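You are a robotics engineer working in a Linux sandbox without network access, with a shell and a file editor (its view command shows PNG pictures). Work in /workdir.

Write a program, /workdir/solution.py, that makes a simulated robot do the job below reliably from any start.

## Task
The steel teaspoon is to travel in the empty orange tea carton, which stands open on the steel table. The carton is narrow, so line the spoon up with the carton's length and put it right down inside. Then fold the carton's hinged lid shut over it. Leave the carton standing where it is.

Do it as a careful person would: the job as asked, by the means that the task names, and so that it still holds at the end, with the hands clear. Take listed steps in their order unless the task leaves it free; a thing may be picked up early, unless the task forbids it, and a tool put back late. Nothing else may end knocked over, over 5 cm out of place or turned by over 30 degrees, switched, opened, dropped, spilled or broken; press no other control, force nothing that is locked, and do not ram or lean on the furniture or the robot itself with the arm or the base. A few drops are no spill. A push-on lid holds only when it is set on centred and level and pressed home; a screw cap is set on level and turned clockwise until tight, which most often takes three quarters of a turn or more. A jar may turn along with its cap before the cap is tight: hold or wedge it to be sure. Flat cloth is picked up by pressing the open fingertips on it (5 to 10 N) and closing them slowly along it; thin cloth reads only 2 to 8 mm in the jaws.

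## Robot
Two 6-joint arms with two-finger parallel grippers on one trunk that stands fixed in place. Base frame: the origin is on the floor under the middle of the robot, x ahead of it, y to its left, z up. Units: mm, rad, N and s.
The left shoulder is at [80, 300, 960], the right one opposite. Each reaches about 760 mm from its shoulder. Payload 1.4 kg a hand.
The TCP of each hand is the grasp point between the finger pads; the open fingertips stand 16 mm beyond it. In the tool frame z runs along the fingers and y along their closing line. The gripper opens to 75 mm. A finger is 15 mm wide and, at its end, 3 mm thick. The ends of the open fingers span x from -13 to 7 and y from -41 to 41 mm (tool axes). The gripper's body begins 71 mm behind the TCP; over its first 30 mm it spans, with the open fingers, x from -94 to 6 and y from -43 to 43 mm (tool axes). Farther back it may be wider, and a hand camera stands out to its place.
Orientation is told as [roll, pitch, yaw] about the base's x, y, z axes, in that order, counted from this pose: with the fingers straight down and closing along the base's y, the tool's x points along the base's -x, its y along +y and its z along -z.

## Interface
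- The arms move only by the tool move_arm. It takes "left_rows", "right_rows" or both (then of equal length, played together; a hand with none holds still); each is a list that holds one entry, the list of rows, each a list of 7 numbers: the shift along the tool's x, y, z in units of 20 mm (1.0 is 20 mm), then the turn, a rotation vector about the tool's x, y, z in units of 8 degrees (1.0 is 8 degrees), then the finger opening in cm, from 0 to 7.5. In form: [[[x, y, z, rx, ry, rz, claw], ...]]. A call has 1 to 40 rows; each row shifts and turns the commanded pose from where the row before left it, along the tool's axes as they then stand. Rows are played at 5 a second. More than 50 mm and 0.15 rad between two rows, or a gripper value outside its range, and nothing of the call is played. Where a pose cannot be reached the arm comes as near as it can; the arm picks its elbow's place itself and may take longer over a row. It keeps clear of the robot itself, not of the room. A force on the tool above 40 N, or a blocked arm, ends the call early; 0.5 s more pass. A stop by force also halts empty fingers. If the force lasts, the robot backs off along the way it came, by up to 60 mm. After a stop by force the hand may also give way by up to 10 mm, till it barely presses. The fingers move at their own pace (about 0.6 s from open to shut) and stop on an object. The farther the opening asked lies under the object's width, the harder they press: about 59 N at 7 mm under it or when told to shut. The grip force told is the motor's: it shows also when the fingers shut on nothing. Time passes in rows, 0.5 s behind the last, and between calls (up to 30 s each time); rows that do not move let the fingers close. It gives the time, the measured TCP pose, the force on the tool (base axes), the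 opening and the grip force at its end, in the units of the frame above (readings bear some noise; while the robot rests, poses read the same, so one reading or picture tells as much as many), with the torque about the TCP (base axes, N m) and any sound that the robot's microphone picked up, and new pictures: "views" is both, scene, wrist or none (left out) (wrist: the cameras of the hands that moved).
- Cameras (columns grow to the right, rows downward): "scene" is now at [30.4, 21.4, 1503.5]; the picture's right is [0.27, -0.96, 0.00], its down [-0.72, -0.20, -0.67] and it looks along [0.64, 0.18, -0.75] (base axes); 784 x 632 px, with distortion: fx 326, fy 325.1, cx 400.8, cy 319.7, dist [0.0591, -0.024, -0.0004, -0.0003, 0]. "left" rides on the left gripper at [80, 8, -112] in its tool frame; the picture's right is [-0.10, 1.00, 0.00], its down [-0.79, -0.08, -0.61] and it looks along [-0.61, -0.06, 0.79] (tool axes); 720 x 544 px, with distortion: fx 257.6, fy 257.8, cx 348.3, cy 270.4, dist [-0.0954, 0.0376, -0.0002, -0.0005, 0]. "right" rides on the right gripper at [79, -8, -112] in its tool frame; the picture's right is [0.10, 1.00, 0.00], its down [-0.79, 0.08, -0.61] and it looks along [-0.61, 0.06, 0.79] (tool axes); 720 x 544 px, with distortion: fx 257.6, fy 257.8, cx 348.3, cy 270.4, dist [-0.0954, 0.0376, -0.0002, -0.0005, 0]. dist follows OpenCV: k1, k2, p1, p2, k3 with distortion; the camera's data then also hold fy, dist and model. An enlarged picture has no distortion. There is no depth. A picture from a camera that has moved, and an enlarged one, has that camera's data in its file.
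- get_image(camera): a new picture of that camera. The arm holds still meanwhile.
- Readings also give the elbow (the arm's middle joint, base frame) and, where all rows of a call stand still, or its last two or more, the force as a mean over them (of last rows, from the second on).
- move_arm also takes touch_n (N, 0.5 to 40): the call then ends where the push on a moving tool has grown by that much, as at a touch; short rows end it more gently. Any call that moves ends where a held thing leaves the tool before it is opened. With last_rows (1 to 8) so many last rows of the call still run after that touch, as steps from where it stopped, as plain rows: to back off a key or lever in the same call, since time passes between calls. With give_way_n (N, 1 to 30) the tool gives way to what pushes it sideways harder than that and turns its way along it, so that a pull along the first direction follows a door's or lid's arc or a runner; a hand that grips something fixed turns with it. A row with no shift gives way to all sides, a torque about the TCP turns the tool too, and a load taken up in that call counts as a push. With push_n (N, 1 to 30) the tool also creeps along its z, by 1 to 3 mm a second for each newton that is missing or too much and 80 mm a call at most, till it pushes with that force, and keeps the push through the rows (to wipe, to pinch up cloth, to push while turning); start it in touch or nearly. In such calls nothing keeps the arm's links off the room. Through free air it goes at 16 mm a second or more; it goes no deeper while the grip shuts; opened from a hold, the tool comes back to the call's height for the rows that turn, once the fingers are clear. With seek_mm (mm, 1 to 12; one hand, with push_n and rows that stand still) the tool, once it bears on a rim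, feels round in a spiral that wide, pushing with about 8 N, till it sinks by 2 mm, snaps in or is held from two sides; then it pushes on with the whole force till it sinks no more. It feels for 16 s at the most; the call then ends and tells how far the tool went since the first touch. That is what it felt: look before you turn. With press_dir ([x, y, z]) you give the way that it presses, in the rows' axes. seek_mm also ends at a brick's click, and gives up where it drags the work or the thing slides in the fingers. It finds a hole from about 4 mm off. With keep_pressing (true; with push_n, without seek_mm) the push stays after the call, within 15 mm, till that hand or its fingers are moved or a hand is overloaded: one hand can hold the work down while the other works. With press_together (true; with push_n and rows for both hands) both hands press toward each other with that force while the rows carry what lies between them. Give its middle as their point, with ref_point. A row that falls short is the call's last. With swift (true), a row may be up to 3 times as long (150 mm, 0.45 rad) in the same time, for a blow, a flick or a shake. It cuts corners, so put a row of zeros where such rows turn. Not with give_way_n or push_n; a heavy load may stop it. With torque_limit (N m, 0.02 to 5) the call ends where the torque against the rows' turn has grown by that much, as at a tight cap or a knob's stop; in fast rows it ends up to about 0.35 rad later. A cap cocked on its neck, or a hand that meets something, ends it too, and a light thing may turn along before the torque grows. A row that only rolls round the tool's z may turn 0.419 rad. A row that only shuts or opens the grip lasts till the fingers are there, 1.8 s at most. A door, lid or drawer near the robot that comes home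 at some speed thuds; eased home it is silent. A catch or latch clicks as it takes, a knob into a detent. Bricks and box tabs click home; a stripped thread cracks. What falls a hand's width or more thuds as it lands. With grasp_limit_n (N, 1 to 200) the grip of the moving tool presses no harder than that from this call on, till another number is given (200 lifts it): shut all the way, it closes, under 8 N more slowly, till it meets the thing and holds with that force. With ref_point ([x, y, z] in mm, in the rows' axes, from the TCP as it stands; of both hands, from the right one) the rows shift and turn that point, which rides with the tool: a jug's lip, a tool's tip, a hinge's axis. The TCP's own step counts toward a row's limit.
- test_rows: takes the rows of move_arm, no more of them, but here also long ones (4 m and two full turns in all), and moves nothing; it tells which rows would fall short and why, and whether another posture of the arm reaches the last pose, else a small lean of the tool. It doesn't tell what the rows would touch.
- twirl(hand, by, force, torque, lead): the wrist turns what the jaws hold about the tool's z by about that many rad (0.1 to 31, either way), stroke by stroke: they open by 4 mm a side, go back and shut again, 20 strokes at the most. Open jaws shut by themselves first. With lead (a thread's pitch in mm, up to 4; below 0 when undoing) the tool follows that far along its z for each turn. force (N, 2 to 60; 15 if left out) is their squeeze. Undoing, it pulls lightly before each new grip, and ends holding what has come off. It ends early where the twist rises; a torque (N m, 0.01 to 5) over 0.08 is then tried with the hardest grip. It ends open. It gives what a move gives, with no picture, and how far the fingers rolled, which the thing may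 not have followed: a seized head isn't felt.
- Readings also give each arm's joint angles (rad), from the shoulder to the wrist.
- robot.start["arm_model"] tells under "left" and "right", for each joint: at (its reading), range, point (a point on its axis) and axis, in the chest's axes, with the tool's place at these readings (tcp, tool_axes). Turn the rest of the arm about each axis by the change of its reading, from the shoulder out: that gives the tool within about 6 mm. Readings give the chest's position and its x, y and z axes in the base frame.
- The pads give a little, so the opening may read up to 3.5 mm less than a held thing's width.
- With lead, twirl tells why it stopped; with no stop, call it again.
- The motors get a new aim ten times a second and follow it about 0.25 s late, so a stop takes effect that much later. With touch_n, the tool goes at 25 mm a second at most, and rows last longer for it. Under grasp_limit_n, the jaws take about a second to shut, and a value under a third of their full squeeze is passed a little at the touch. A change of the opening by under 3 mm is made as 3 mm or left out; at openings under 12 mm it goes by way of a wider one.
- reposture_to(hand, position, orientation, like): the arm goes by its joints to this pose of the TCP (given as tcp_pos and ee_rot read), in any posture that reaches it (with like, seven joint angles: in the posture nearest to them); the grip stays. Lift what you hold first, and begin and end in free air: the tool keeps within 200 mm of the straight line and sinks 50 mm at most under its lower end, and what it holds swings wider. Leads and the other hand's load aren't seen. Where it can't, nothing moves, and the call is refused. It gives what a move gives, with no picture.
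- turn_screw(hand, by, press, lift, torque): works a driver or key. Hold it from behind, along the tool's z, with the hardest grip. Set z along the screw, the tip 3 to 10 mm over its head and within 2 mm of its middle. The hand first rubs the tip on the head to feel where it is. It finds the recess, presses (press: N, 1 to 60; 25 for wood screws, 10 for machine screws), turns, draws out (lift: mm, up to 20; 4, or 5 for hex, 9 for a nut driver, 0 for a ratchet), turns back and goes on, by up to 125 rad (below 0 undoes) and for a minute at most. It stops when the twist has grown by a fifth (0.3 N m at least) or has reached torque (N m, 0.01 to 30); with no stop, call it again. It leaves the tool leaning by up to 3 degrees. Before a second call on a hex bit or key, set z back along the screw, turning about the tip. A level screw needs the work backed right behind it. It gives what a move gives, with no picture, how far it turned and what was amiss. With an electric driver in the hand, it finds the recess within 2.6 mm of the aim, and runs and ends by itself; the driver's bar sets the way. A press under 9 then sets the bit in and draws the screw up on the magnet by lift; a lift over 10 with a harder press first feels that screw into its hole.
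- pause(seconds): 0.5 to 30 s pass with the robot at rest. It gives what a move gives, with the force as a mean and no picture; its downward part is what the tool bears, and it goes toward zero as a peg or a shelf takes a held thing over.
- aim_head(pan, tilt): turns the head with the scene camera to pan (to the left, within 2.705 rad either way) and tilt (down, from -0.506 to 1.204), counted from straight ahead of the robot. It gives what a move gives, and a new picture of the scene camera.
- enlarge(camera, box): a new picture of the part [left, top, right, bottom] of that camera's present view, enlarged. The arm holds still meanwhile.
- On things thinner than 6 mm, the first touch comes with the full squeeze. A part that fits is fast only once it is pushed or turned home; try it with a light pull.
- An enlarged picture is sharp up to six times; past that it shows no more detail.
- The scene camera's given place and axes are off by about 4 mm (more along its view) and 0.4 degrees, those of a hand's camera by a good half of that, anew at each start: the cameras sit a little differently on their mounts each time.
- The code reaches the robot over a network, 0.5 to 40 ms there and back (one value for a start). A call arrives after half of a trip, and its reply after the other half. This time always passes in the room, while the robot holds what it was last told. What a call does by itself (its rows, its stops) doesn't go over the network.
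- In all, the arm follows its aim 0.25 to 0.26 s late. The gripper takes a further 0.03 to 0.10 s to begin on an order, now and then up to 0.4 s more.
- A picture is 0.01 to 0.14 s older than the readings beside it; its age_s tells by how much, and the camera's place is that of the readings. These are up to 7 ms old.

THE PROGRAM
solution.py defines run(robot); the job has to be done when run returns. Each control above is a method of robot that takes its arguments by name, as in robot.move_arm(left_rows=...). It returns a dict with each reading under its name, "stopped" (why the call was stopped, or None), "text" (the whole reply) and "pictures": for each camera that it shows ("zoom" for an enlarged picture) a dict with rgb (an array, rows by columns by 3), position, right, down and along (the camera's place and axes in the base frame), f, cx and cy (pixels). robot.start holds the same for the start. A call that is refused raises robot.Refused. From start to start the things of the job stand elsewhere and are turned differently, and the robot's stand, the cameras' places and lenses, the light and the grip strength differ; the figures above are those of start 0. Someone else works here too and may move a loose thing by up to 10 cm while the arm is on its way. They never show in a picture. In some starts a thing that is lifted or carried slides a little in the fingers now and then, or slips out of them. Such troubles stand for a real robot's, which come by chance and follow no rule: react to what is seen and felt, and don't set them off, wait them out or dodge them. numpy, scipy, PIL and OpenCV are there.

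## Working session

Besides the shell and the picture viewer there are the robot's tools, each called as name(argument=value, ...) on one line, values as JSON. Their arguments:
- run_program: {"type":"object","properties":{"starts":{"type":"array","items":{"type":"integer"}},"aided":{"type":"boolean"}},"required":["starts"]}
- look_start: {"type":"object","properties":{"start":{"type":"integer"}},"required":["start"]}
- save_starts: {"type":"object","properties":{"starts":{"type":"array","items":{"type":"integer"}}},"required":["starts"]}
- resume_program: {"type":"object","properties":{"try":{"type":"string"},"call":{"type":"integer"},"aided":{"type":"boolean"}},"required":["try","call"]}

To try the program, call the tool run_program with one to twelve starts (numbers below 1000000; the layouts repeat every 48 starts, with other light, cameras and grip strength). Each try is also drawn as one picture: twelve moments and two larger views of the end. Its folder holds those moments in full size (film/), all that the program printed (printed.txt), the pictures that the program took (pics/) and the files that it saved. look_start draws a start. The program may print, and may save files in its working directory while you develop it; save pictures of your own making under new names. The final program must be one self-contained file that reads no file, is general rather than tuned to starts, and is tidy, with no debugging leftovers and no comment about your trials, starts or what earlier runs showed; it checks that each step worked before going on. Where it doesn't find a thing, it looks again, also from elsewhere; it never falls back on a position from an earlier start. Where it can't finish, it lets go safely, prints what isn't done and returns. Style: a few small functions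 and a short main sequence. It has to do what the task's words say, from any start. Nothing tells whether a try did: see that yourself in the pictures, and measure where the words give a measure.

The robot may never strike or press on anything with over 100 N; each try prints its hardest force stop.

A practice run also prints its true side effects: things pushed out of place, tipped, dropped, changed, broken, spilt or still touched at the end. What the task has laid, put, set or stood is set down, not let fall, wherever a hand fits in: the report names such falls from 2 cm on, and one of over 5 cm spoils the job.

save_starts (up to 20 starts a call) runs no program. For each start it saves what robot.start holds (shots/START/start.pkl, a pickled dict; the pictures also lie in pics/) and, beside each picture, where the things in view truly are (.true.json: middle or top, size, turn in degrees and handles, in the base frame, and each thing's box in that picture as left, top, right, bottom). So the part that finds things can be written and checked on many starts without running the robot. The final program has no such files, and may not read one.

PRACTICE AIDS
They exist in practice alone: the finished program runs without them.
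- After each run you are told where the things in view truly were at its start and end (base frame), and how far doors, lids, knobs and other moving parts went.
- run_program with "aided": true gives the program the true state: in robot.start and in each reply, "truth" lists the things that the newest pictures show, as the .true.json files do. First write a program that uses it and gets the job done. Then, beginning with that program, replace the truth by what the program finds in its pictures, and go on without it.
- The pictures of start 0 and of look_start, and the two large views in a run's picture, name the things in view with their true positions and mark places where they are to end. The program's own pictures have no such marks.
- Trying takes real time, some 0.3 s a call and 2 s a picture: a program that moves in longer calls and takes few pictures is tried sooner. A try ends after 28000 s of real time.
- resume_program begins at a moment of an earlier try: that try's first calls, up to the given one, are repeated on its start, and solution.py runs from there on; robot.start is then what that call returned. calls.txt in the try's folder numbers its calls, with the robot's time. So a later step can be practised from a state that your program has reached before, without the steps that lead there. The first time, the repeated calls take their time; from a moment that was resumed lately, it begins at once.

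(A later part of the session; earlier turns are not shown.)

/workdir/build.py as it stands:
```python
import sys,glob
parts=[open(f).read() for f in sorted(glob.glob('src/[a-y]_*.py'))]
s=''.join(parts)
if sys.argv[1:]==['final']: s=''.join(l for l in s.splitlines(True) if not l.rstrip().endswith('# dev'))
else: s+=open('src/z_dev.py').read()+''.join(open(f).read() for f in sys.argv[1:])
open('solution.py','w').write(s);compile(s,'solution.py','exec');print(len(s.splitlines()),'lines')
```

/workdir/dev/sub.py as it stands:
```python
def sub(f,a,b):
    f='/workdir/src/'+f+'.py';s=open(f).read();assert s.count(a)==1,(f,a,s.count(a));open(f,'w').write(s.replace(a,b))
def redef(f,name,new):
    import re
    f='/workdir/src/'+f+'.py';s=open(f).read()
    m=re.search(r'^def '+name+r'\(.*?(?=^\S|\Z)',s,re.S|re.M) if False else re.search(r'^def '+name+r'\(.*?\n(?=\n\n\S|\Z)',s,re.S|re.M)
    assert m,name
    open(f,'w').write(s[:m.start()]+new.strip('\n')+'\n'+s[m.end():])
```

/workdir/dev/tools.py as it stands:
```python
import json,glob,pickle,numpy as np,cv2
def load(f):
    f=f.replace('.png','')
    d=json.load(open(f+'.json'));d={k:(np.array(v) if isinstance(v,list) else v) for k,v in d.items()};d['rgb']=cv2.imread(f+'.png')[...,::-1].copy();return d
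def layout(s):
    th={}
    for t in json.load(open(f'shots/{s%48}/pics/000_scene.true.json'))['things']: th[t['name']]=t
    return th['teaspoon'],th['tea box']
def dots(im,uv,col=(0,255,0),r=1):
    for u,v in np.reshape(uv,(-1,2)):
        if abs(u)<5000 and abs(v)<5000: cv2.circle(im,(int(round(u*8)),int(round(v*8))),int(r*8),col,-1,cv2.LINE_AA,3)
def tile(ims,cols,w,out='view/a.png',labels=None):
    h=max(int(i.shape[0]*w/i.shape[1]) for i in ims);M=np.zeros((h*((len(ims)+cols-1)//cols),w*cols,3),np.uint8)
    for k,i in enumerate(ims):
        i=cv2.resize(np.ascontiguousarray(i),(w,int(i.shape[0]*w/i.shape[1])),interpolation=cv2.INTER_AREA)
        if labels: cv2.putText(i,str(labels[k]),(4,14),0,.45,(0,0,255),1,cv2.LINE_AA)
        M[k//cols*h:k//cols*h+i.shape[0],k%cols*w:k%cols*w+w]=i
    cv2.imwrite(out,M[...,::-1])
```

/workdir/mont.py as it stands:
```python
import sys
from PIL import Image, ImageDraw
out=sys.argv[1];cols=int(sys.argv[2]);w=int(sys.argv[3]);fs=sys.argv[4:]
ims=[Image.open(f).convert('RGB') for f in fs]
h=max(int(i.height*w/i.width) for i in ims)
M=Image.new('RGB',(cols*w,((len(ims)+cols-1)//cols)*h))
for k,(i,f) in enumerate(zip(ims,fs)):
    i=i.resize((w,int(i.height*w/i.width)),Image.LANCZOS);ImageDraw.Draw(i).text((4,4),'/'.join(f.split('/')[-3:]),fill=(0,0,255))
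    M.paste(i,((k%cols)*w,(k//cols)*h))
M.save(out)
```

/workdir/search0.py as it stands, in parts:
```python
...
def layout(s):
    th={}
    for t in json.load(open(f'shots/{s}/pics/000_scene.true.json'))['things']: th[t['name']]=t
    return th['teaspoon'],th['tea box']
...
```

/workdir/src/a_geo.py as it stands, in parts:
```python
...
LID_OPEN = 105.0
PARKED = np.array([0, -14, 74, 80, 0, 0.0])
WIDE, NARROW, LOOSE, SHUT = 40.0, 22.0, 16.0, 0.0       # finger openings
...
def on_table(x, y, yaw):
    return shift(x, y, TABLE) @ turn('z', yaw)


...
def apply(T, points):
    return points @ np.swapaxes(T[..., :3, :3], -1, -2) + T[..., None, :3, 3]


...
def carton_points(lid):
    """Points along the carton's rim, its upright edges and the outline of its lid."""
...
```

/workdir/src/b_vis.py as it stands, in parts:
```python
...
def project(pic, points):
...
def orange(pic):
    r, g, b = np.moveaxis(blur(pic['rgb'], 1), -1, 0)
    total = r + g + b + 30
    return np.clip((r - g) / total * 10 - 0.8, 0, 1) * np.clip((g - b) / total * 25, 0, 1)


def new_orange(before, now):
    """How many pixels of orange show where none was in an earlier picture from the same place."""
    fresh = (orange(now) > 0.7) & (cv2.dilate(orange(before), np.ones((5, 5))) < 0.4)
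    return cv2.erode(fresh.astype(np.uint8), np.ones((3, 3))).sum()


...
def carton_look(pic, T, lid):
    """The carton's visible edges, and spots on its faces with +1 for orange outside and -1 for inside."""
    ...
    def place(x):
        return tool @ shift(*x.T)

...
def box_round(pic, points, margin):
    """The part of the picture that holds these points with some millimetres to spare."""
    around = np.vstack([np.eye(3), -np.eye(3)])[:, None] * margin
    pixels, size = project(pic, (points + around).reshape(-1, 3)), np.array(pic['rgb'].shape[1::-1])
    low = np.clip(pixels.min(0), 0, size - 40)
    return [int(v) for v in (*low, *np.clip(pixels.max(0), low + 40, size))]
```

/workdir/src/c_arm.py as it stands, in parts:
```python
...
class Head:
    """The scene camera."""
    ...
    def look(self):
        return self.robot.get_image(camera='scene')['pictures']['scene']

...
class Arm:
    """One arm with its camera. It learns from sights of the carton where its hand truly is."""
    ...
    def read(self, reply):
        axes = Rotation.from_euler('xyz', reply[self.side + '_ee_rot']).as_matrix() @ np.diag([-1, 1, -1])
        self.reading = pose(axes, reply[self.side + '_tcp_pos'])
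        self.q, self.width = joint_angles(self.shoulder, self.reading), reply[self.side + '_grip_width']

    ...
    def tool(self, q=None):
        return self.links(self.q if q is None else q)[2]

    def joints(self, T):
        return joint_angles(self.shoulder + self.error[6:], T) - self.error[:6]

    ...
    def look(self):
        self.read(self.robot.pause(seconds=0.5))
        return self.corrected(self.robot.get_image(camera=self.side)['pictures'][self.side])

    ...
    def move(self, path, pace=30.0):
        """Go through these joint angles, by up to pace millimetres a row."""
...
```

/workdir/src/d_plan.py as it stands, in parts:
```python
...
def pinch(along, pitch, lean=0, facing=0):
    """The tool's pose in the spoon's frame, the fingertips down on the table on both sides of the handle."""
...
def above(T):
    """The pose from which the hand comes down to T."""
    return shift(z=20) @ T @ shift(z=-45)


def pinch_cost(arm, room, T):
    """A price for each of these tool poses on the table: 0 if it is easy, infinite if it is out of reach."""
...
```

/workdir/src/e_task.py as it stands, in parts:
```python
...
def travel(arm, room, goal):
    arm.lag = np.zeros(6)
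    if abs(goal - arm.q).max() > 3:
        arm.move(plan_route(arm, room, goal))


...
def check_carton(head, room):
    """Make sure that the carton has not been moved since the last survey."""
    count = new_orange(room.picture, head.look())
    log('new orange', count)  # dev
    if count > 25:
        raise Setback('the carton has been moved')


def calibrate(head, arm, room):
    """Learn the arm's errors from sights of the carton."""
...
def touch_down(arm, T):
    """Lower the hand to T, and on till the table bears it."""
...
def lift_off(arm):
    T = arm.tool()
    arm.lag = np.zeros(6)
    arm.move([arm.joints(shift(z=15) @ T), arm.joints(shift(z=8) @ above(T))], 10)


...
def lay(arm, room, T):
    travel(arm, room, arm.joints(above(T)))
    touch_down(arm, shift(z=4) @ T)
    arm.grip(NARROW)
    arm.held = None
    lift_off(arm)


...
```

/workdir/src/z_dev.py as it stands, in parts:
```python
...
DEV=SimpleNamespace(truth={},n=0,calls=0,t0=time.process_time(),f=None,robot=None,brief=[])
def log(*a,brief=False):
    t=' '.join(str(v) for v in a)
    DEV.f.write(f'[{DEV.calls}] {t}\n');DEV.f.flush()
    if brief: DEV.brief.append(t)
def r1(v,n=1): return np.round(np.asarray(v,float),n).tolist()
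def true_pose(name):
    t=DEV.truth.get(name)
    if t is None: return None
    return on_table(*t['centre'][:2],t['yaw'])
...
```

```bash
cd /workdir && sed -n '/PICK/,$p' runs/016_start3/log.txt | grep -v 'carton o\|STOP\|SETB' | grep -B1 -A0 'stopped\|hold\|PICK\|touch\|orange\|spoon' | grep -v '^--' | cut -c1-165; python mont.py view/a.png 4 400 runs/016_start{0,1,20}/o*_inside.jpg runs/016_start0/o*_lid.jpg runs/016_start3/o*_hold.jpg $(ls runs/016_start3/pics/*scene.png | tail -2)
```

```text
[37] PICK 74 (dir inf best 47 n2001) r f0 s-25 p48 l-18 [530.0, -232.0]
[39]    mv r 16 [645.0, -173.0, 972.0] miss [-1.9, -1.8, 3.1] 0.5 F [-7.0, -3.0, -2.0] w 40.0  
[42] spoon wrist o10 q0.73 [662.8, -176.6] err [-5.0, 1.0, 0.0] yaw -0.3 tilt est 0 true 0
[49]    mv r 2 [668.0, -188.0, 920.0] miss [-0.6, 1.2, 5.6] 0.6 F [6.0, 4.0, 5.0] w 22.1  
[49] touch 6 [-0.5, 1.2, -0.4] tool axes [1.2, 0.2, -0.6, -0.4, -0.2, -0.4]
[51]    mv r 10 [641.0, -167.0, 967.0] miss [1.4, 0.5, -9.0] 1.0 F [-1.0, -1.0, -1.0] w 5.1  
[54] hold o11 q0.64 w 5.1 [-7.3, -1.1, -0.4, 2.3, 0.8, 3.1] nominal err [-5.4, 5.3, 0.4] yaw -2.4 tilt est 1 true 5 | fit err [-1.0, -0.5, -0.3] yaw 0.7 tilt est 3 t
[61]    mv r 2 [532.0, -233.0, 921.0] miss [1.9, -0.7, 3.7] 0.7 F [0.0, 1.0, 2.0] w 1.6  
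[61] touch 6 [2.0, -0.7, -2.4] tool axes [0.6, 1.1, 3.0, -0.2, -0.3, 0.6]
[64]    mv r 21 [318.0, -298.0, 1170.0] miss [2.6, 0.0, 0.0] 0.6 F [2.0, 0.0, 3.0] w 21.6  
[69] spoon head o13 q0.70 [525.9, -236.0] err [0.5, -3.2, 0.0] yaw 1.4 tilt est 0 true 13
[70] PICK 47 (dir 47 best 47 n2001) r f0 s-61 p24 l-0 
[72]    mv r 13 [557.0, -254.0, 985.0] miss [-3.1, -2.6, 2.9] 0.5 F [-5.0, -1.0, -2.0] w 39.7  
[75] spoon wrist o14 q0.71 [520.3, -233.0] err [-5.0, -0.1, 0.0] yaw 1.5 tilt est 0 true 13
[83]    mv r 2 [572.0, -255.0, 918.0] miss [0.7, 0.8, 5.7] 0.7 F [7.0, 2.0, 6.0] w 21.6  
[83] touch 9 [0.8, 0.8, -3.4] tool axes [1.0, 1.0, 3.3, -0.4, -0.6, 0.0]
[85]    mv r 9 [555.0, -249.0, 974.0] miss [0.9, -0.2, -13.1] 1.4 F [0.0, -0.0, -1.0] w 7.3  
[88] hold o15 q0.31 w 0.0 [3.8, -1.3, 0.4, -9.9, 6.6, -7.8] nominal err [-7.1, -24.0, 51.9] yaw -3.1 tilt est 0 true 176 | fit err [-6.2, -14.1, 46.0] yaw -11.4 tilt
[88] DIP 50 way 5 end 180 [51.0, 7.0, -7.0, 60.0, 8.0, 1.0] clear [7.0, 9.0, 10.0, 12.0, 13.0, 17.0, 20.0]
[89]    mv r 19 [557.0, -248.0, 979.0] miss [-41.2, -362.3, -167.2] 104.4 F [1.0, -0.0, 0.0] w 0.0 stopped in row 1 (right hand): the held thing left the tool; the c
[90]    mv r 13 [317.0, -299.0, 1171.0] miss [1.6, -0.8, 0.8] 0.4 F [1.0, 1.0, 3.0] w 0.0  
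[95] spoon head o17 q0.73 [504.1, -202.0] err [-7.0, 1.0, -1.0] yaw -0.2 tilt est 0 true 176
[96] PICK 47 (dir 47 best 47 n2001) r f0 s-61 p24 l-0 
[98]    mv r 13 [535.0, -218.0, 983.0] miss [-3.5, -2.6, 0.6] 0.6 F [-4.0, -2.0, -2.0] w 40.0  
[101] spoon wrist o18 q0.62 [502.5, -202.4] err [-8.6, 0.7, -1.0] yaw 1.8 tilt est 0 true 176
[109]    mv r 2 [555.0, -221.0, 917.0] miss [-0.3, -1.0, 4.8] 0.2 F [5.0, 2.0, 6.0] w 21.9  
[109] touch 9 [-0.2, -0.9, -4.2] tool axes [1.6, -1.0, 3.9, 0.1, -0.2, -0.1]
[110]    mv r 3 [554.0, -223.0, 917.0] miss [-0.7, -3.0, 4.7] 0.1 F [4.0, 1.0, 6.0] w 8.4  
[111]    mv r 10 [536.0, -220.0, 975.0] miss [-1.2, -3.0, -11.0] 1.5 F [-1.0, -0.0, -2.0] w 0.0 stopped in row 10 (right hand): the held thing left the tool; the com
[112]    mv r 13 [317.0, -297.0, 1169.0] miss [2.3, 0.4, -1.6] 0.3 F [2.0, 1.0, 3.0] w 0.0  
[117] spoon head o20 q0.72 [498.8, -208.1] err [-7.3, -0.0, -1.0] yaw -0.6 tilt est 0 true 176
[118] PICK 47 (dir 47 best 47 n2001) r f0 s-61 p24 l-0 
[120]    mv r 13 [532.0, -221.0, 985.0] miss [-2.0, -1.3, 3.1] 0.4 F [1.0, -0.0, 0.0] w 40.0  
[123] spoon wrist o21 q0.59 [497.0, -208.2] err [-9.1, -0.1, -1.0] yaw 1.5 tilt est 0 true 176
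[131]    mv r 2 [550.0, -225.0, 917.0] miss [0.1, -0.6, 5.1] 0.1 F [7.0, 2.0, 6.0] w 21.9  
[131] touch 9 [0.2, -0.6, -4.0] tool axes [1.3, -0.5, 3.8, -0.0, -0.0, -0.1]
[133]    mv r 10 [532.0, -223.0, 975.0] miss [0.3, -2.1, -10.9] 1.5 F [1.0, -0.0, -2.0] w 8.4  
[136] hold o22 q0.69 w 8.4 [-5.7, 0.3, -1.8, -7.1, 3.9, -1.0] nominal err [-9.0, 0.7, -3.4] yaw 0.7 tilt est 2 true 177 | fit err [-3.6, -0.4, -9.4] yaw -0.4 tilt es
[137]    mv r 21 [608.0, 94.0, 1139.0] miss [-1.2, -3.1, 4.1] 0.5 F [-10.0, -6.0, -5.0] w 8.1  
[138] new orange 1024
```

View /workdir/view/a.png

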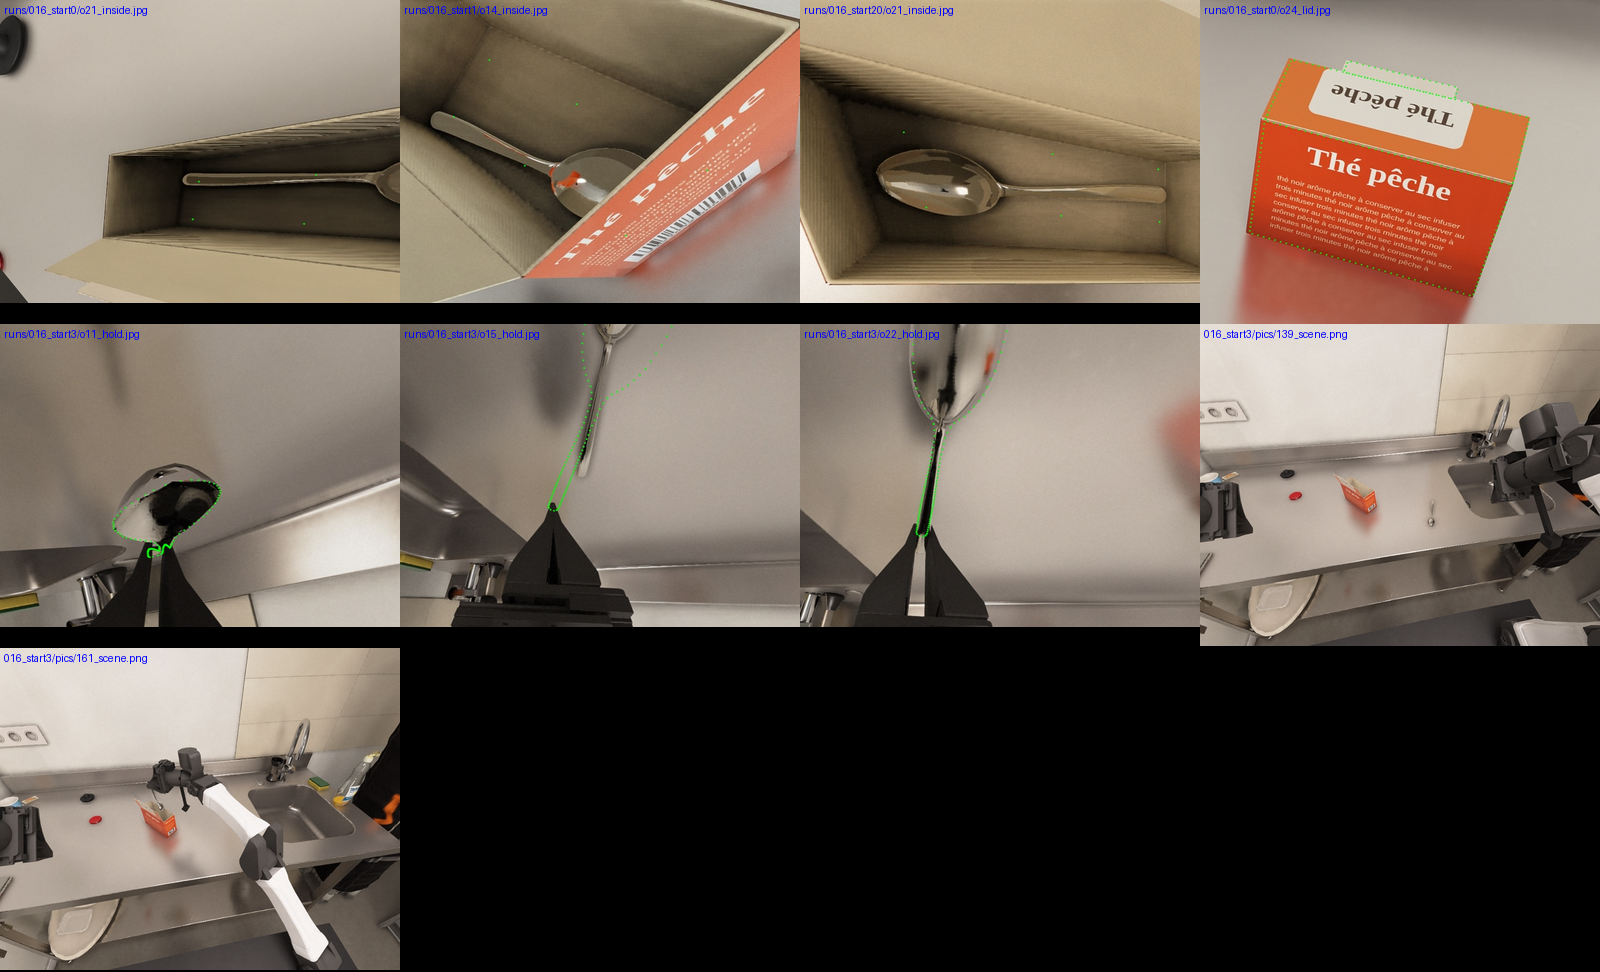

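```bash
cd /workdir && grep -c aim_head runs/016_start3/calls.txt; for f in runs/016_start3/pics/*scene.json; do python -c "
import json,sys;d=json.load(open('$f'));print('$f'[-14:],d['position'],[round(v,3) for v in d['along']])"; done; sed -n '160,162p' runs/016_start3/calls.txt | cut -c1-200; python - <<'EOF'
exec(open('dev/off.py').read())
import glob
ims=[];lab=[]
for f in sorted(glob.glob('runs/01[56]_*/d*_sight.pkl')):
    m,png,ex,tr=pickle.load(open(f,'rb'));pic=dict(m,rgb=cv2.imdecode(png,1)[...,::-1].copy())
    e=apply(inv(ex['T']),pic['position'][None])[0]
    if abs(e[0])>140 and len(ims)<6 and 'start20' not in f:
        P=apply(ex['T'],carton_look(pic,ex['T'],105)[0]);im=pic['rgb'].copy();dots(im,project(pic,P))
        tab=project(pic,apply(ex['T'],np.array([[0,44,156.]])))[0].astype(int);x0,y0=np.clip(tab-[200,150],0,None)
        ims.append(im[y0:y0+300,x0:x0+400]);lab.append(str(e.round()))
tile(ims,3,520,labels=lab)
EOF
```

```text
0
000_scene.json [37.3, -13.5, 1512.3] [0.732, -0.119, -0.671]
004_scene.json [37.3, -13.5, 1512.3] [0.732, -0.119, -0.671]
006_scene.json [37.3, -13.5, 1512.3] [0.732, -0.119, -0.671]
040_scene.json [37.3, -13.5, 1512.3] [0.732, -0.119, -0.671]
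042_scene.json [37.3, -13.5, 1512.3] [0.732, -0.119, -0.671]
043_scene.json [37.3, -13.5, 1512.3] [0.732, -0.119, -0.671]
045_scene.json [37.3, -13.5, 1512.3] [0.732, -0.119, -0.671]
080_scene.json [37.3, -13.5, 1512.3] [0.732, -0.119, -0.671]
082_scene.json [37.3, -13.5, 1512.3] [0.732, -0.119, -0.671]
083_scene.json [37.3, -13.5, 1512.3] [0.732, -0.119, -0.671]
085_scene.json [37.3, -13.5, 1512.3] [0.732, -0.119, -0.671]
110_scene.json [37.3, -13.5, 1512.3] [0.732, -0.119, -0.671]
112_scene.json [37.3, -13.5, 1512.3] [0.732, -0.119, -0.671]
113_scene.json [37.3, -13.5, 1512.3] [0.732, -0.119, -0.671]
115_scene.json [37.3, -13.5, 1512.3] [0.732, -0.119, -0.671]
134_scene.json [37.3, -13.5, 1512.3] [0.732, -0.119, -0.671]
136_scene.json [37.3, -13.5, 1512.3] [0.732, -0.119, -0.671]
137_scene.json [37.3, -13.5, 1512.3] [0.732, -0.119, -0.671]
139_scene.json [37.3, -13.5, 1512.3] [0.732, -0.119, -0.671]
161_scene.json [37.3, -13.5, 1512.3] [0.732, -0.119, -0.671]
```

View /workdir/view/a.png

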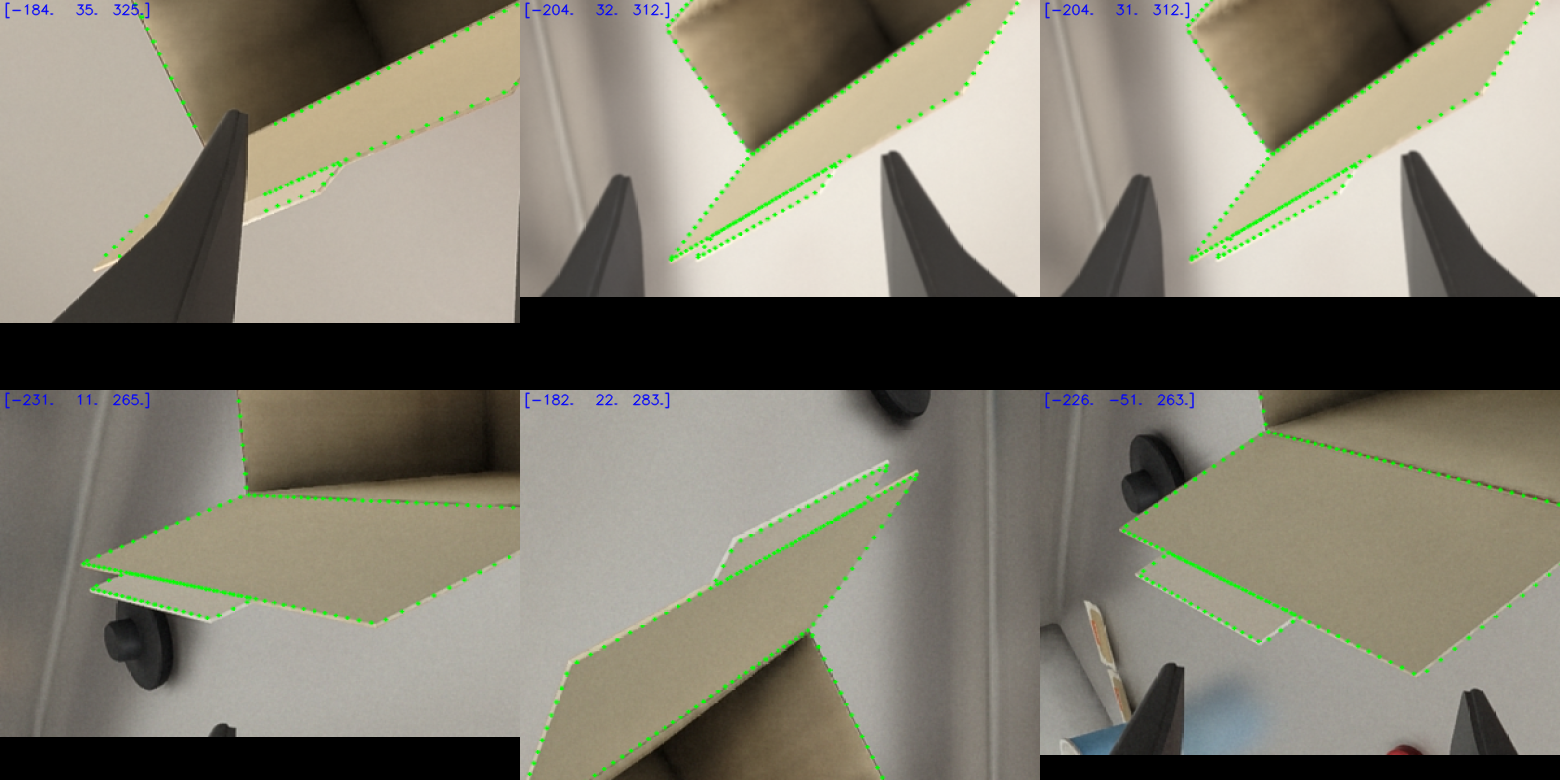

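```bash
cd /workdir && python - <<'EOF'
exec(open('dev/sub.py').read())
redef('b_vis','new_orange','''
def new_orange(before, now, carton):
    """How many pixels near the carton are orange that were not in an earlier picture from the same place."""
    left, top, right, bottom = box_round(now, apply(carton, carton_points(LID_OPEN)), 100)
    fresh = (orange(now) > 0.7) & (cv2.dilate(orange(before), np.ones((5, 5))) < 0.4)
    return cv2.erode(fresh.astype(np.uint8), np.ones((3, 3)))[top:bottom, left:right].sum()
''')
sub('e_task',"new_orange(room.picture, head.look())","new_orange(room.picture, head.look(), room.carton)")
exec(open('dev/off.py').read())
for s in range(48):
    th={t['name']:t for t in json.load(open(f'shots/{s}/pics/000_scene.true.json'))['things']}
    sp,b=layout(s);c=th.get('can opener head',{}).get('centre')
    if c and c[0]<=300 and np.hypot(b['centre'][0]-450,b['centre'][1]+150)>270 and np.hypot(sp['centre'][0]-60,sp['centre'][1]+300)<560: print(s,c[:2],b['centre'][:2],sp['centre'][:2])
EOF
cat > dev/x2.py <<'EOF'
def real_run(robot):
    head, arms = Head(robot), [Arm(robot, 'left'), Arm(robot, 'right')]
    rng=np.random.default_rng(int(abs(robot.start['pictures']['scene']['rgb'].astype(int).sum())))
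    for arm in arms:
        arm.opening = WIDE
        arm.move([PARKED])
    pic=head.look()
    room = SimpleNamespace(carton=true_pose('tea box'), lid=LID_OPEN, spoon=None, bare=None, grips=None,picture=pic);DEV.room=room
    arm=arms[1]
    for k in range(3):
        try: calibrate(head,arm,room);break
        except Setback: room.picture=head.look();room.carton=true_pose('tea box')
    out=[]
    for k in range(TRIALS):
      try:
        arm.look();t=dict(DEV.truth['teaspoon']);room.spoon=true_pose('teaspoon');room.carton=true_pose('tea box')
        for _ in range(200):
            s,p,l,F=draw(rng);f=rng.choice([0,180]) if _>50 else 0
            g=pinch(s,p,l,f)
            if pinch_cost(arm,room,(room.spoon@g)[None])[0]<10: break
        else: log('unreachable',brief=True);break
        rec=dict(s=s,p=p,l=l,F=F,f=f,tilt0=t.get('tilt'),w=[]);out.append(rec)
        arm.opening=NARROW
        travel(arm,room,arm.joints(above(room.spoon@g)))
        touch_down(arm,room.spoon@g)
        T0=arm.tool();arm.held=inv(g);arm.opening=0
        r=robot.move_arm(right_rows=[[[0.]*7]*7],grasp_limit_n=float(F));arm.read(r);rec['w'].append(arm.width);rec['force']=r['right_gripper_force']
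        rec['true_s']=float((inv(room.spoon)@arm.tool()@[1,0,16,1])[0])
        lift_off(arm);rec['w'].append(arm.width)
        if arm.held is None: rec['lost']='close';continue
        q=arm.q.copy()
        arm.move([q+[0,-3,0,0,0,0],q+[3,-3,0,0,12,25],q+[-3,-3,0,0,-12,-25],q],30);rec['w'].append(arm.width)
        arm.look();rec['w'].append(arm.width);t=DEV.truth['teaspoon'];rec['tilt']=t.get('tilt')
        rec['err']=r1((inv(arm.tool()@inv(g))@[*t['centre'],1])[:3]-[0,0,7])
        if arm.width<1: rec['lost']='late';arm.held=None;continue
        spots=on_table(460,-150,np.arange(0,360,10.));g0=pinch(s,p,0,f)
        c=pinch_cost(arm,room,spots@g0)+sum(np.minimum(pinch_cost(arm,room,spots@pinch(-40,pp,0,0)),50) for pp in(-30,30))+rng.uniform(0,5,36)
        lay(arm,room,spots[c.argmin()]@g0)
      except Setback as e:
        if out: out[-1]['lost']=str(e)[-70:-40]
        arm.held=None
      finally:
        if out: log('REC',out[-1])
    pickle.dump(out,open('data.pkl','wb'))
    DEV.brief=[f"{len(out)} trials {sum('lost' in r for r in out)} lost"]
TRIALS=30
def draw(rng): return rng.choice([-58,-45,-35,-20,0]),rng.choice([-24,0,24,40]),0,rng.choice([12,25,200])
EOF
python build.py dev/x2.py
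```

```text
1 [245.0, 693.0] [668.0, 157.0] [442.0, -10.0]
4 [245.0, 693.0] [625.0, 86.0] [456.0, 93.0]
7 [245.0, 693.0] [436.0, 138.0] [383.0, -135.0]
14 [295.0, 643.0] [639.0, 249.0] [489.0, -83.0]
15 [245.0, 593.0] [471.0, 168.0] [575.0, -138.0]
17 [245.0, 593.0] [761.0, 46.0] [580.0, -127.0]
18 [245.0, 643.0] [416.0, 179.0] [492.0, 1.0]
19 [245.0, 643.0] [573.0, 195.0] [474.0, -210.0]
21 [245.0, 643.0] [725.0, 6.0] [495.0, -163.0]
31 [245.0, 693.0] [555.0, 160.0] [369.0, -157.0]
36 [245.0, 693.0] [532.0, 120.0] [526.0, -222.0]
40 [245.0, 593.0] [496.0, 222.0] [437.0, -48.0]
42 [295.0, 593.0] [709.0, 45.0] [479.0, -99.0]
46 [245.0, 693.0] [651.0, 207.0] [506.0, 20.0]
1142 lines
```

run_program(starts=[1,14,17,19,21,36], aided=true)

```text
start 1: the program ran to its end; ended at 830 s after 564 calls; force stops 0; side effects: none; picture: runs/017_start1/film.png
truly, at the start (base frame, mm): teaspoon middle [442.0, -10.0, 911.0], turned -159.0 degrees; tea box middle [668.0, 157.0, 954.0], turned 45.0 degrees; tea box lid middle [642.0, 184.0, 1036.0], turned to 105.0 degrees (shut 0.0, open 105.0); red jar lid middle [596.0, 450.0, 907.0], turned -90.0 degrees; can opener head middle [245.0, 693.0, 917.0], slid to -0.0 (shut 0.0, open 100.0); can opener crank middle [153.0, 693.0, 1017.0], turned to 0.0 degrees (shut 0.0, open 360.0)
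truly, at the end (base frame, mm): teaspoon middle [480.0, -155.0, 911.0], turned -75.0 degrees; tea box middle [668.0, 157.0, 954.0], turned 45.0 degrees; tea box lid middle [642.0, 184.0, 1036.0], turned to 105.0 degrees (shut 0.0, open 105.0); red jar lid middle [596.0, 450.0, 907.0], turned -90.0 degrees
truly, parts that move: tea box lid turns from 0 (shut) to 105 (open) degrees: 105 at the start, 105 to 105 on the way, 105 at the end; can opener head slides from 0 (shut) to 100 (open) mm: -0 at the start, -0 to -0 on the way, -0 at the end; can opener crank turns from 0 (shut) to 360 (open) degrees: 0 at the start, 0 to 0 on the way, 0 at the end
26 trials 5 lost | cpu 6 calls 564

start 14: the program ran to its end; ended at 272 s after 159 calls; force stops 0; side effects: none; picture: runs/017_start14/film.png
truly, at the start (base frame, mm): teaspoon middle [489.0, -83.0, 911.0], turned -19.0 degrees; tea box middle [639.0, 249.0, 954.0], turned -76.0 degrees; tea box lid middle [675.0, 258.0, 1036.0], turned to 105.0 degrees (shut 0.0, open 105.0); can opener head middle [295.0, 643.0, 917.0], slid to -0.0 (shut 0.0, open 100.0); red jar lid middle [598.0, 516.0, 907.0], turned -90.0 degrees
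truly, at the end (base frame, mm): teaspoon middle [443.0, -145.0, 911.0], turned -66.0 degrees; tea box middle [639.0, 249.0, 954.0], turned -76.0 degrees; tea box lid middle [675.0, 258.0, 1036.0], turned to 105.0 degrees (shut 0.0, open 105.0); can opener crank middle [203.0, 643.0, 1017.0], turned to 0.0 degrees (shut 0.0, open 360.0); can opener head middle [295.0, 643.0, 917.0], slid to -0.0 (shut 0.0, open 100.0); red jar lid middle [598.0, 516.0, 907.0], turned -90.0 degrees
truly, parts that move: tea box lid turns from 0 (shut) to 105 (open) degrees: 105 at the start, 105 to 105 on the way, 105 at the end; can opener head slides from 0 (shut) to 100 (open) mm: -0 at the start, -0 to -0 on the way, -0 at the end; can opener crank turns from 0 (shut) to 360 (open) degrees: 0 at the start, 0 to 0 on the way, 0 at the end
8 trials 4 lost | cpu 5 calls 159

start 17: the program ran to its end; ended at 222 s after 135 calls; force stops 0; side effects: teaspoon is still touched; picture: runs/017_start17/film.png
truly, at the start (base frame, mm): teaspoon middle [580.0, -127.0, 911.0], turned 28.0 degrees; tea box middle [761.0, 46.0, 954.0], turned 151.0 degrees; tea box lid middle [742.0, 14.0, 1036.0], turned to 105.0 degrees (shut 0.0, open 105.0); can opener head middle [245.0, 593.0, 917.0], slid to -0.0 (shut 0.0, open 100.0); red jar lid middle [668.0, 350.0, 907.0], turned -90.0 degrees
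truly, at the end (base frame, mm): teaspoon middle [478.0, -183.0, 1034.0], turned -81.0 degrees; tea box middle [761.0, 46.0, 954.0], turned 151.0 degrees; tea box lid middle [742.0, 14.0, 1036.0], turned to 105.0 degrees (shut 0.0, open 105.0); can opener head middle [245.0, 593.0, 917.0], slid to -0.0 (shut 0.0, open 100.0); red jar lid middle [668.0, 350.0, 907.0], turned -90.0 degrees
truly, parts that move: tea box lid turns from 0 (shut) to 105 (open) degrees: 105 at the start, 105 to 105 on the way, 105 at the end; can opener head slides from 0 (shut) to 100 (open) mm: -0 at the start, -0 to -0 on the way, -0 at the end; can opener crank turns from 0 (shut) to 360 (open) degrees: 0 at the start, 0 to 0 on the way, 0 at the end
7 trials 6 lost | cpu 6 calls 135

start 19: the program ran to its end; ended at 1065 s after 738 calls; force stops 0; side effects: none; picture: runs/017_start19/film.png
truly, at the start (base frame, mm): teaspoon middle [474.0, -210.0, 911.0], turned -124.0 degrees; tea box middle [573.0, 195.0, 954.0], turned -154.0 degrees; tea box lid middle [589.0, 161.0, 1036.0], turned to 105.0 degrees (shut 0.0, open 105.0); red jar lid middle [592.0, 400.0, 907.0], turned -90.0 degrees; can opener head middle [245.0, 643.0, 917.0], slid to -0.0 (shut 0.0, open 100.0)
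truly, at the end (base frame, mm): teaspoon middle [463.0, -150.0, 911.0], turned -80.0 degrees; tea box middle [573.0, 195.0, 954.0], turned -154.0 degrees; tea box lid middle [589.0, 161.0, 1036.0], turned to 105.0 degrees (shut 0.0, open 105.0); red jar lid middle [592.0, 400.0, 907.0], turned -90.0 degrees; can opener head middle [245.0, 643.0, 917.0], slid to -0.0 (shut 0.0, open 100.0)
truly, parts that move: tea box lid turns from 0 (shut) to 105 (open) degrees: 105 at the start, 105 to 105 on the way, 105 at the end; can opener head slides from 0 (shut) to 100 (open) mm: -0 at the start, -0 to -0 on the way, -0 at the end; silver drive wheel turns from 0 (shut) to 360 (open) degrees: 0 at the start, 0 to 0 on the way, 0 at the end; can opener crank turns from 0 (shut) to 360 (open) degrees: 0 at the start, 0 to 0 on the way, 0 at the end
30 trials 2 lost | cpu 6 calls 738

start 21: the program ran to its end; ended at 816 s after 568 calls; force stops 0; side effects: none; picture: runs/017_start21/film.png
truly, at the start (base frame, mm): teaspoon middle [495.0, -163.0, 911.0], turned -125.0 degrees; tea box middle [725.0, 6.0, 954.0], turned 139.0 degrees; tea box lid middle [700.0, -22.0, 1036.0], turned to 105.0 degrees (shut 0.0, open 105.0); red jar lid middle [628.0, 400.0, 907.0], turned -90.0 degrees; can opener head middle [245.0, 643.0, 917.0], slid to -0.0 (shut 0.0, open 100.0); dish brush middle [465.0, -590.0, 733.0], turned -87.0 degrees
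truly, at the end (base frame, mm): teaspoon middle [465.0, -148.0, 911.0], turned 127.0 degrees; tea box middle [725.0, 6.0, 954.0], turned 139.0 degrees; tea box lid middle [700.0, -22.0, 1036.0], turned to 105.0 degrees (shut 0.0, open 105.0); red jar lid middle [628.0, 400.0, 907.0], turned -90.0 degrees; can opener head middle [245.0, 643.0, 917.0], slid to -0.0 (shut 0.0, open 100.0)
truly, parts that move: tea box lid turns from 0 (shut) to 105 (open) degrees: 105 at the start, 105 to 105 on the way, 105 at the end; can opener head slides from 0 (shut) to 100 (open) mm: -0 at the start, -0 to -0 on the way, -0 at the end; silver drive wheel turns from 0 (shut) to 360 (open) degrees: 0 at the start, 0 to 0 on the way, 0 at the end; can opener crank turns from 0 (shut) to 360 (open) degrees: 0 at the start, 0 to 0 on the way, 0 at the end
30 trials 12 lost | cpu 4 calls 568

start 36: the program ran to its end; ended at 856 s after 618 calls; force stops 0; side effects: none; picture: runs/017_start36/film.png
truly, at the start (base frame, mm): teaspoon middle [526.0, -222.0, 911.0], turned -132.0 degrees; tea box middle [532.0, 120.0, 954.0], turned -60.0 degrees; tea box lid middle [564.0, 138.0, 1036.0], turned to 105.0 degrees (shut 0.0, open 105.0); red jar lid middle [548.0, 334.0, 907.0], turned -90.0 degrees; can opener head middle [245.0, 693.0, 917.0], slid to -0.0 (shut 0.0, open 100.0)
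truly, at the end (base frame, mm): teaspoon middle [464.0, -151.0, 912.0], turned -160.0 degrees; tea box middle [532.0, 120.0, 954.0], turned -60.0 degrees; tea box lid middle [564.0, 138.0, 1036.0], turned to 105.0 degrees (shut 0.0, open 105.0); red jar lid middle [548.0, 334.0, 907.0], turned -90.0 degrees
truly, parts that move: tea box lid turns from 0 (shut) to 105 (open) degrees: 105 at the start, 105 to 105 on the way, 105 at the end; can opener head slides from 0 (shut) to 100 (open) mm: -0 at the start, -0 to -0 on the way, -0 at the end; tap lever turns from 0 (shut) to 42 (open) degrees: 0 at the start, 0 to 0 on the way, 0 at the end
30 trials 11 lost | cpu 4 calls 618
```

```bash
cd /workdir && cat > dev/recs.py <<'EOF'
import pickle,glob,sys,numpy as np
R=[]
for f in sorted(glob.glob(f'runs/{sys.argv[1]}_*/data.pkl')):
    for k,r in enumerate(pickle.load(open(f,'rb'))): r['st']=f.split('/')[1][9:];r['k']=k;R.append(r)
def show(r): return f"{r['st']}.{r['k']} s{r['s']} p{r['p']} l{r['l']} F{r['F']} t0 {r['tilt0']} w{r['w']} {r.get('lost','')[:12]} {r.get('tilt','')} {r.get('err','')}"
EOF
python - 017 <<'EOF'
exec(open('dev/recs.py').read())
for r in R:
    if 'lost' in r: print(show(r))
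for key in('s','p','F'):
    print(key,{int(v):f"{sum('lost' in r for r in R if r[key]==v)}/{sum(r[key]==v for r in R)}" for v in sorted({r[key] for r in R})})
EOF
```

```text
1.0 s0 p24 l0 F200 t0 0 w[0.0, 0.0] close  
1.6 s-45 p40 l0 F25 t0 13 w[0.9, 0.9] close  
1.7 s-20 p24 l0 F200 t0 87 w[0.0, 0.0] close  
1.9 s-45 p40 l0 F12 t0 0 w[0.0, 0.0] close  
1.21 s-58 p40 l0 F12 t0 13 w[8.1]  held thing   
14.2 s-45 p-24 l0 F25 t0 18 w[0.0, 0.0] close  
14.4 s-45 p-24 l0 F200 t0 0 w[7.5, 7.3, 7.3, 7.3] the  17 [-0.6, 1.2, -5.5]
14.5 s0 p-24 l0 F12 t0 17 w[4.8]  held thing   
14.6 s-45 p-24 l0 F200 t0 18 w[7.0, 7.0, 7.0, 7.0] the  16 [-1.7, -0.7, 1.1]
17.0 s-58 p-24 l0 F200 t0 0 w[0.0, 0.0] close  
17.1 s-58 p-24 l0 F25 t0 13 w[8.0, 8.0, 8.0, 8.0]  held thing  12 [-1.6, 1.5, 0.9]
17.2 s-20 p-24 l0 F25 t0 13 w[6.1, 6.5, 6.5, 6.5] the  5 [0.2, -2.3, 3.0]
17.3 s-58 p-24 l0 F12 t0 3 w[8.0]  held thing   
17.4 s-58 p-24 l0 F12 t0 13 w[8.4, 8.4, 8.4, 8.4] the  12 [-0.4, -1.3, 2.9]
17.6 s-58 p-24 l0 F200 t0 13 w[8.0, 8.0, 8.0, 8.0] the  11 [0.2, -0.8, 2.9]
19.16 s-58 p40 l0 F12 t0 0 w[0.0, 0.0] close  
19.26 s-35 p24 l0 F200 t0 5 w[0.0, 0.0] close  
21.0 s-35 p24 l0 F200 t0 0 w[0.0, 0.0] close  
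21.1 s-35 p24 l0 F12 t0 0 w[7.4]  held thing   
21.6 s-58 p40 l0 F200 t0 0 w[7.9, 7.9]  held thing   
21.9 s-45 p24 l0 F25 t0 5 w[7.7]  held thing   
21.11 s-45 p40 l0 F12 t0 13 w[7.0]  held thing   
21.13 s-58 p24 l0 F12 t0 0 w[8.5]  held thing   
21.14 s-35 p24 l0 F25 t0 13 w[6.7, 1.4] close  
21.15 s-35 p40 l0 F12 t0 86 w[0.0, 0.0] close  
21.17 s-20 p24 l0 F12 t0 13 w[6.7]  held thing   
21.25 s0 p40 l0 F12 t0 0 w[5.8]  held thing   
21.27 s-58 p40 l0 F25 t0 0 w[8.1]  held thing   
21.29 s-45 p40 l0 F200 t0 13 w[0.0, 0.0] close  
36.3 s-20 p24 l0 F25 t0 0 w[6.5, 6.5]  held thing   
36.4 s0 p24 l0 F12 t0 13 w[5.6]  held thing   
36.5 s-20 p40 l0 F12 t0 5 w[6.7]  held thing   
36.13 s-45 p24 l0 F25 t0 0 w[7.6]  held thing   
36.14 s-58 p40 l0 F200 t0 5 w[7.9]  held thing   
36.15 s-58 p24 l0 F12 t0 0 w[8.5]  held thing   
36.17 s-20 p24 l0 F200 t0 0 w[6.3]  held thing   
36.23 s-35 p40 l0 F25 t0 0 w[7.0]  held thing   
36.24 s-35 p24 l0 F25 t0 5 w[7.2]  held thing   
36.25 s-58 p40 l0 F12 t0 13 w[8.3, 1.6]  held thing   
36.26 s-45 p24 l0 F200 t0 18 w[7.0]  held thing   
s {-58: '13/33', -45: '10/26', -35: '7/22', -20: '6/24', 0: '4/26'}
p {-24: '10/15', 24: '16/61', 40: '14/55'}
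F {12: '16/42', 25: '11/47', 200: '13/42'}
```

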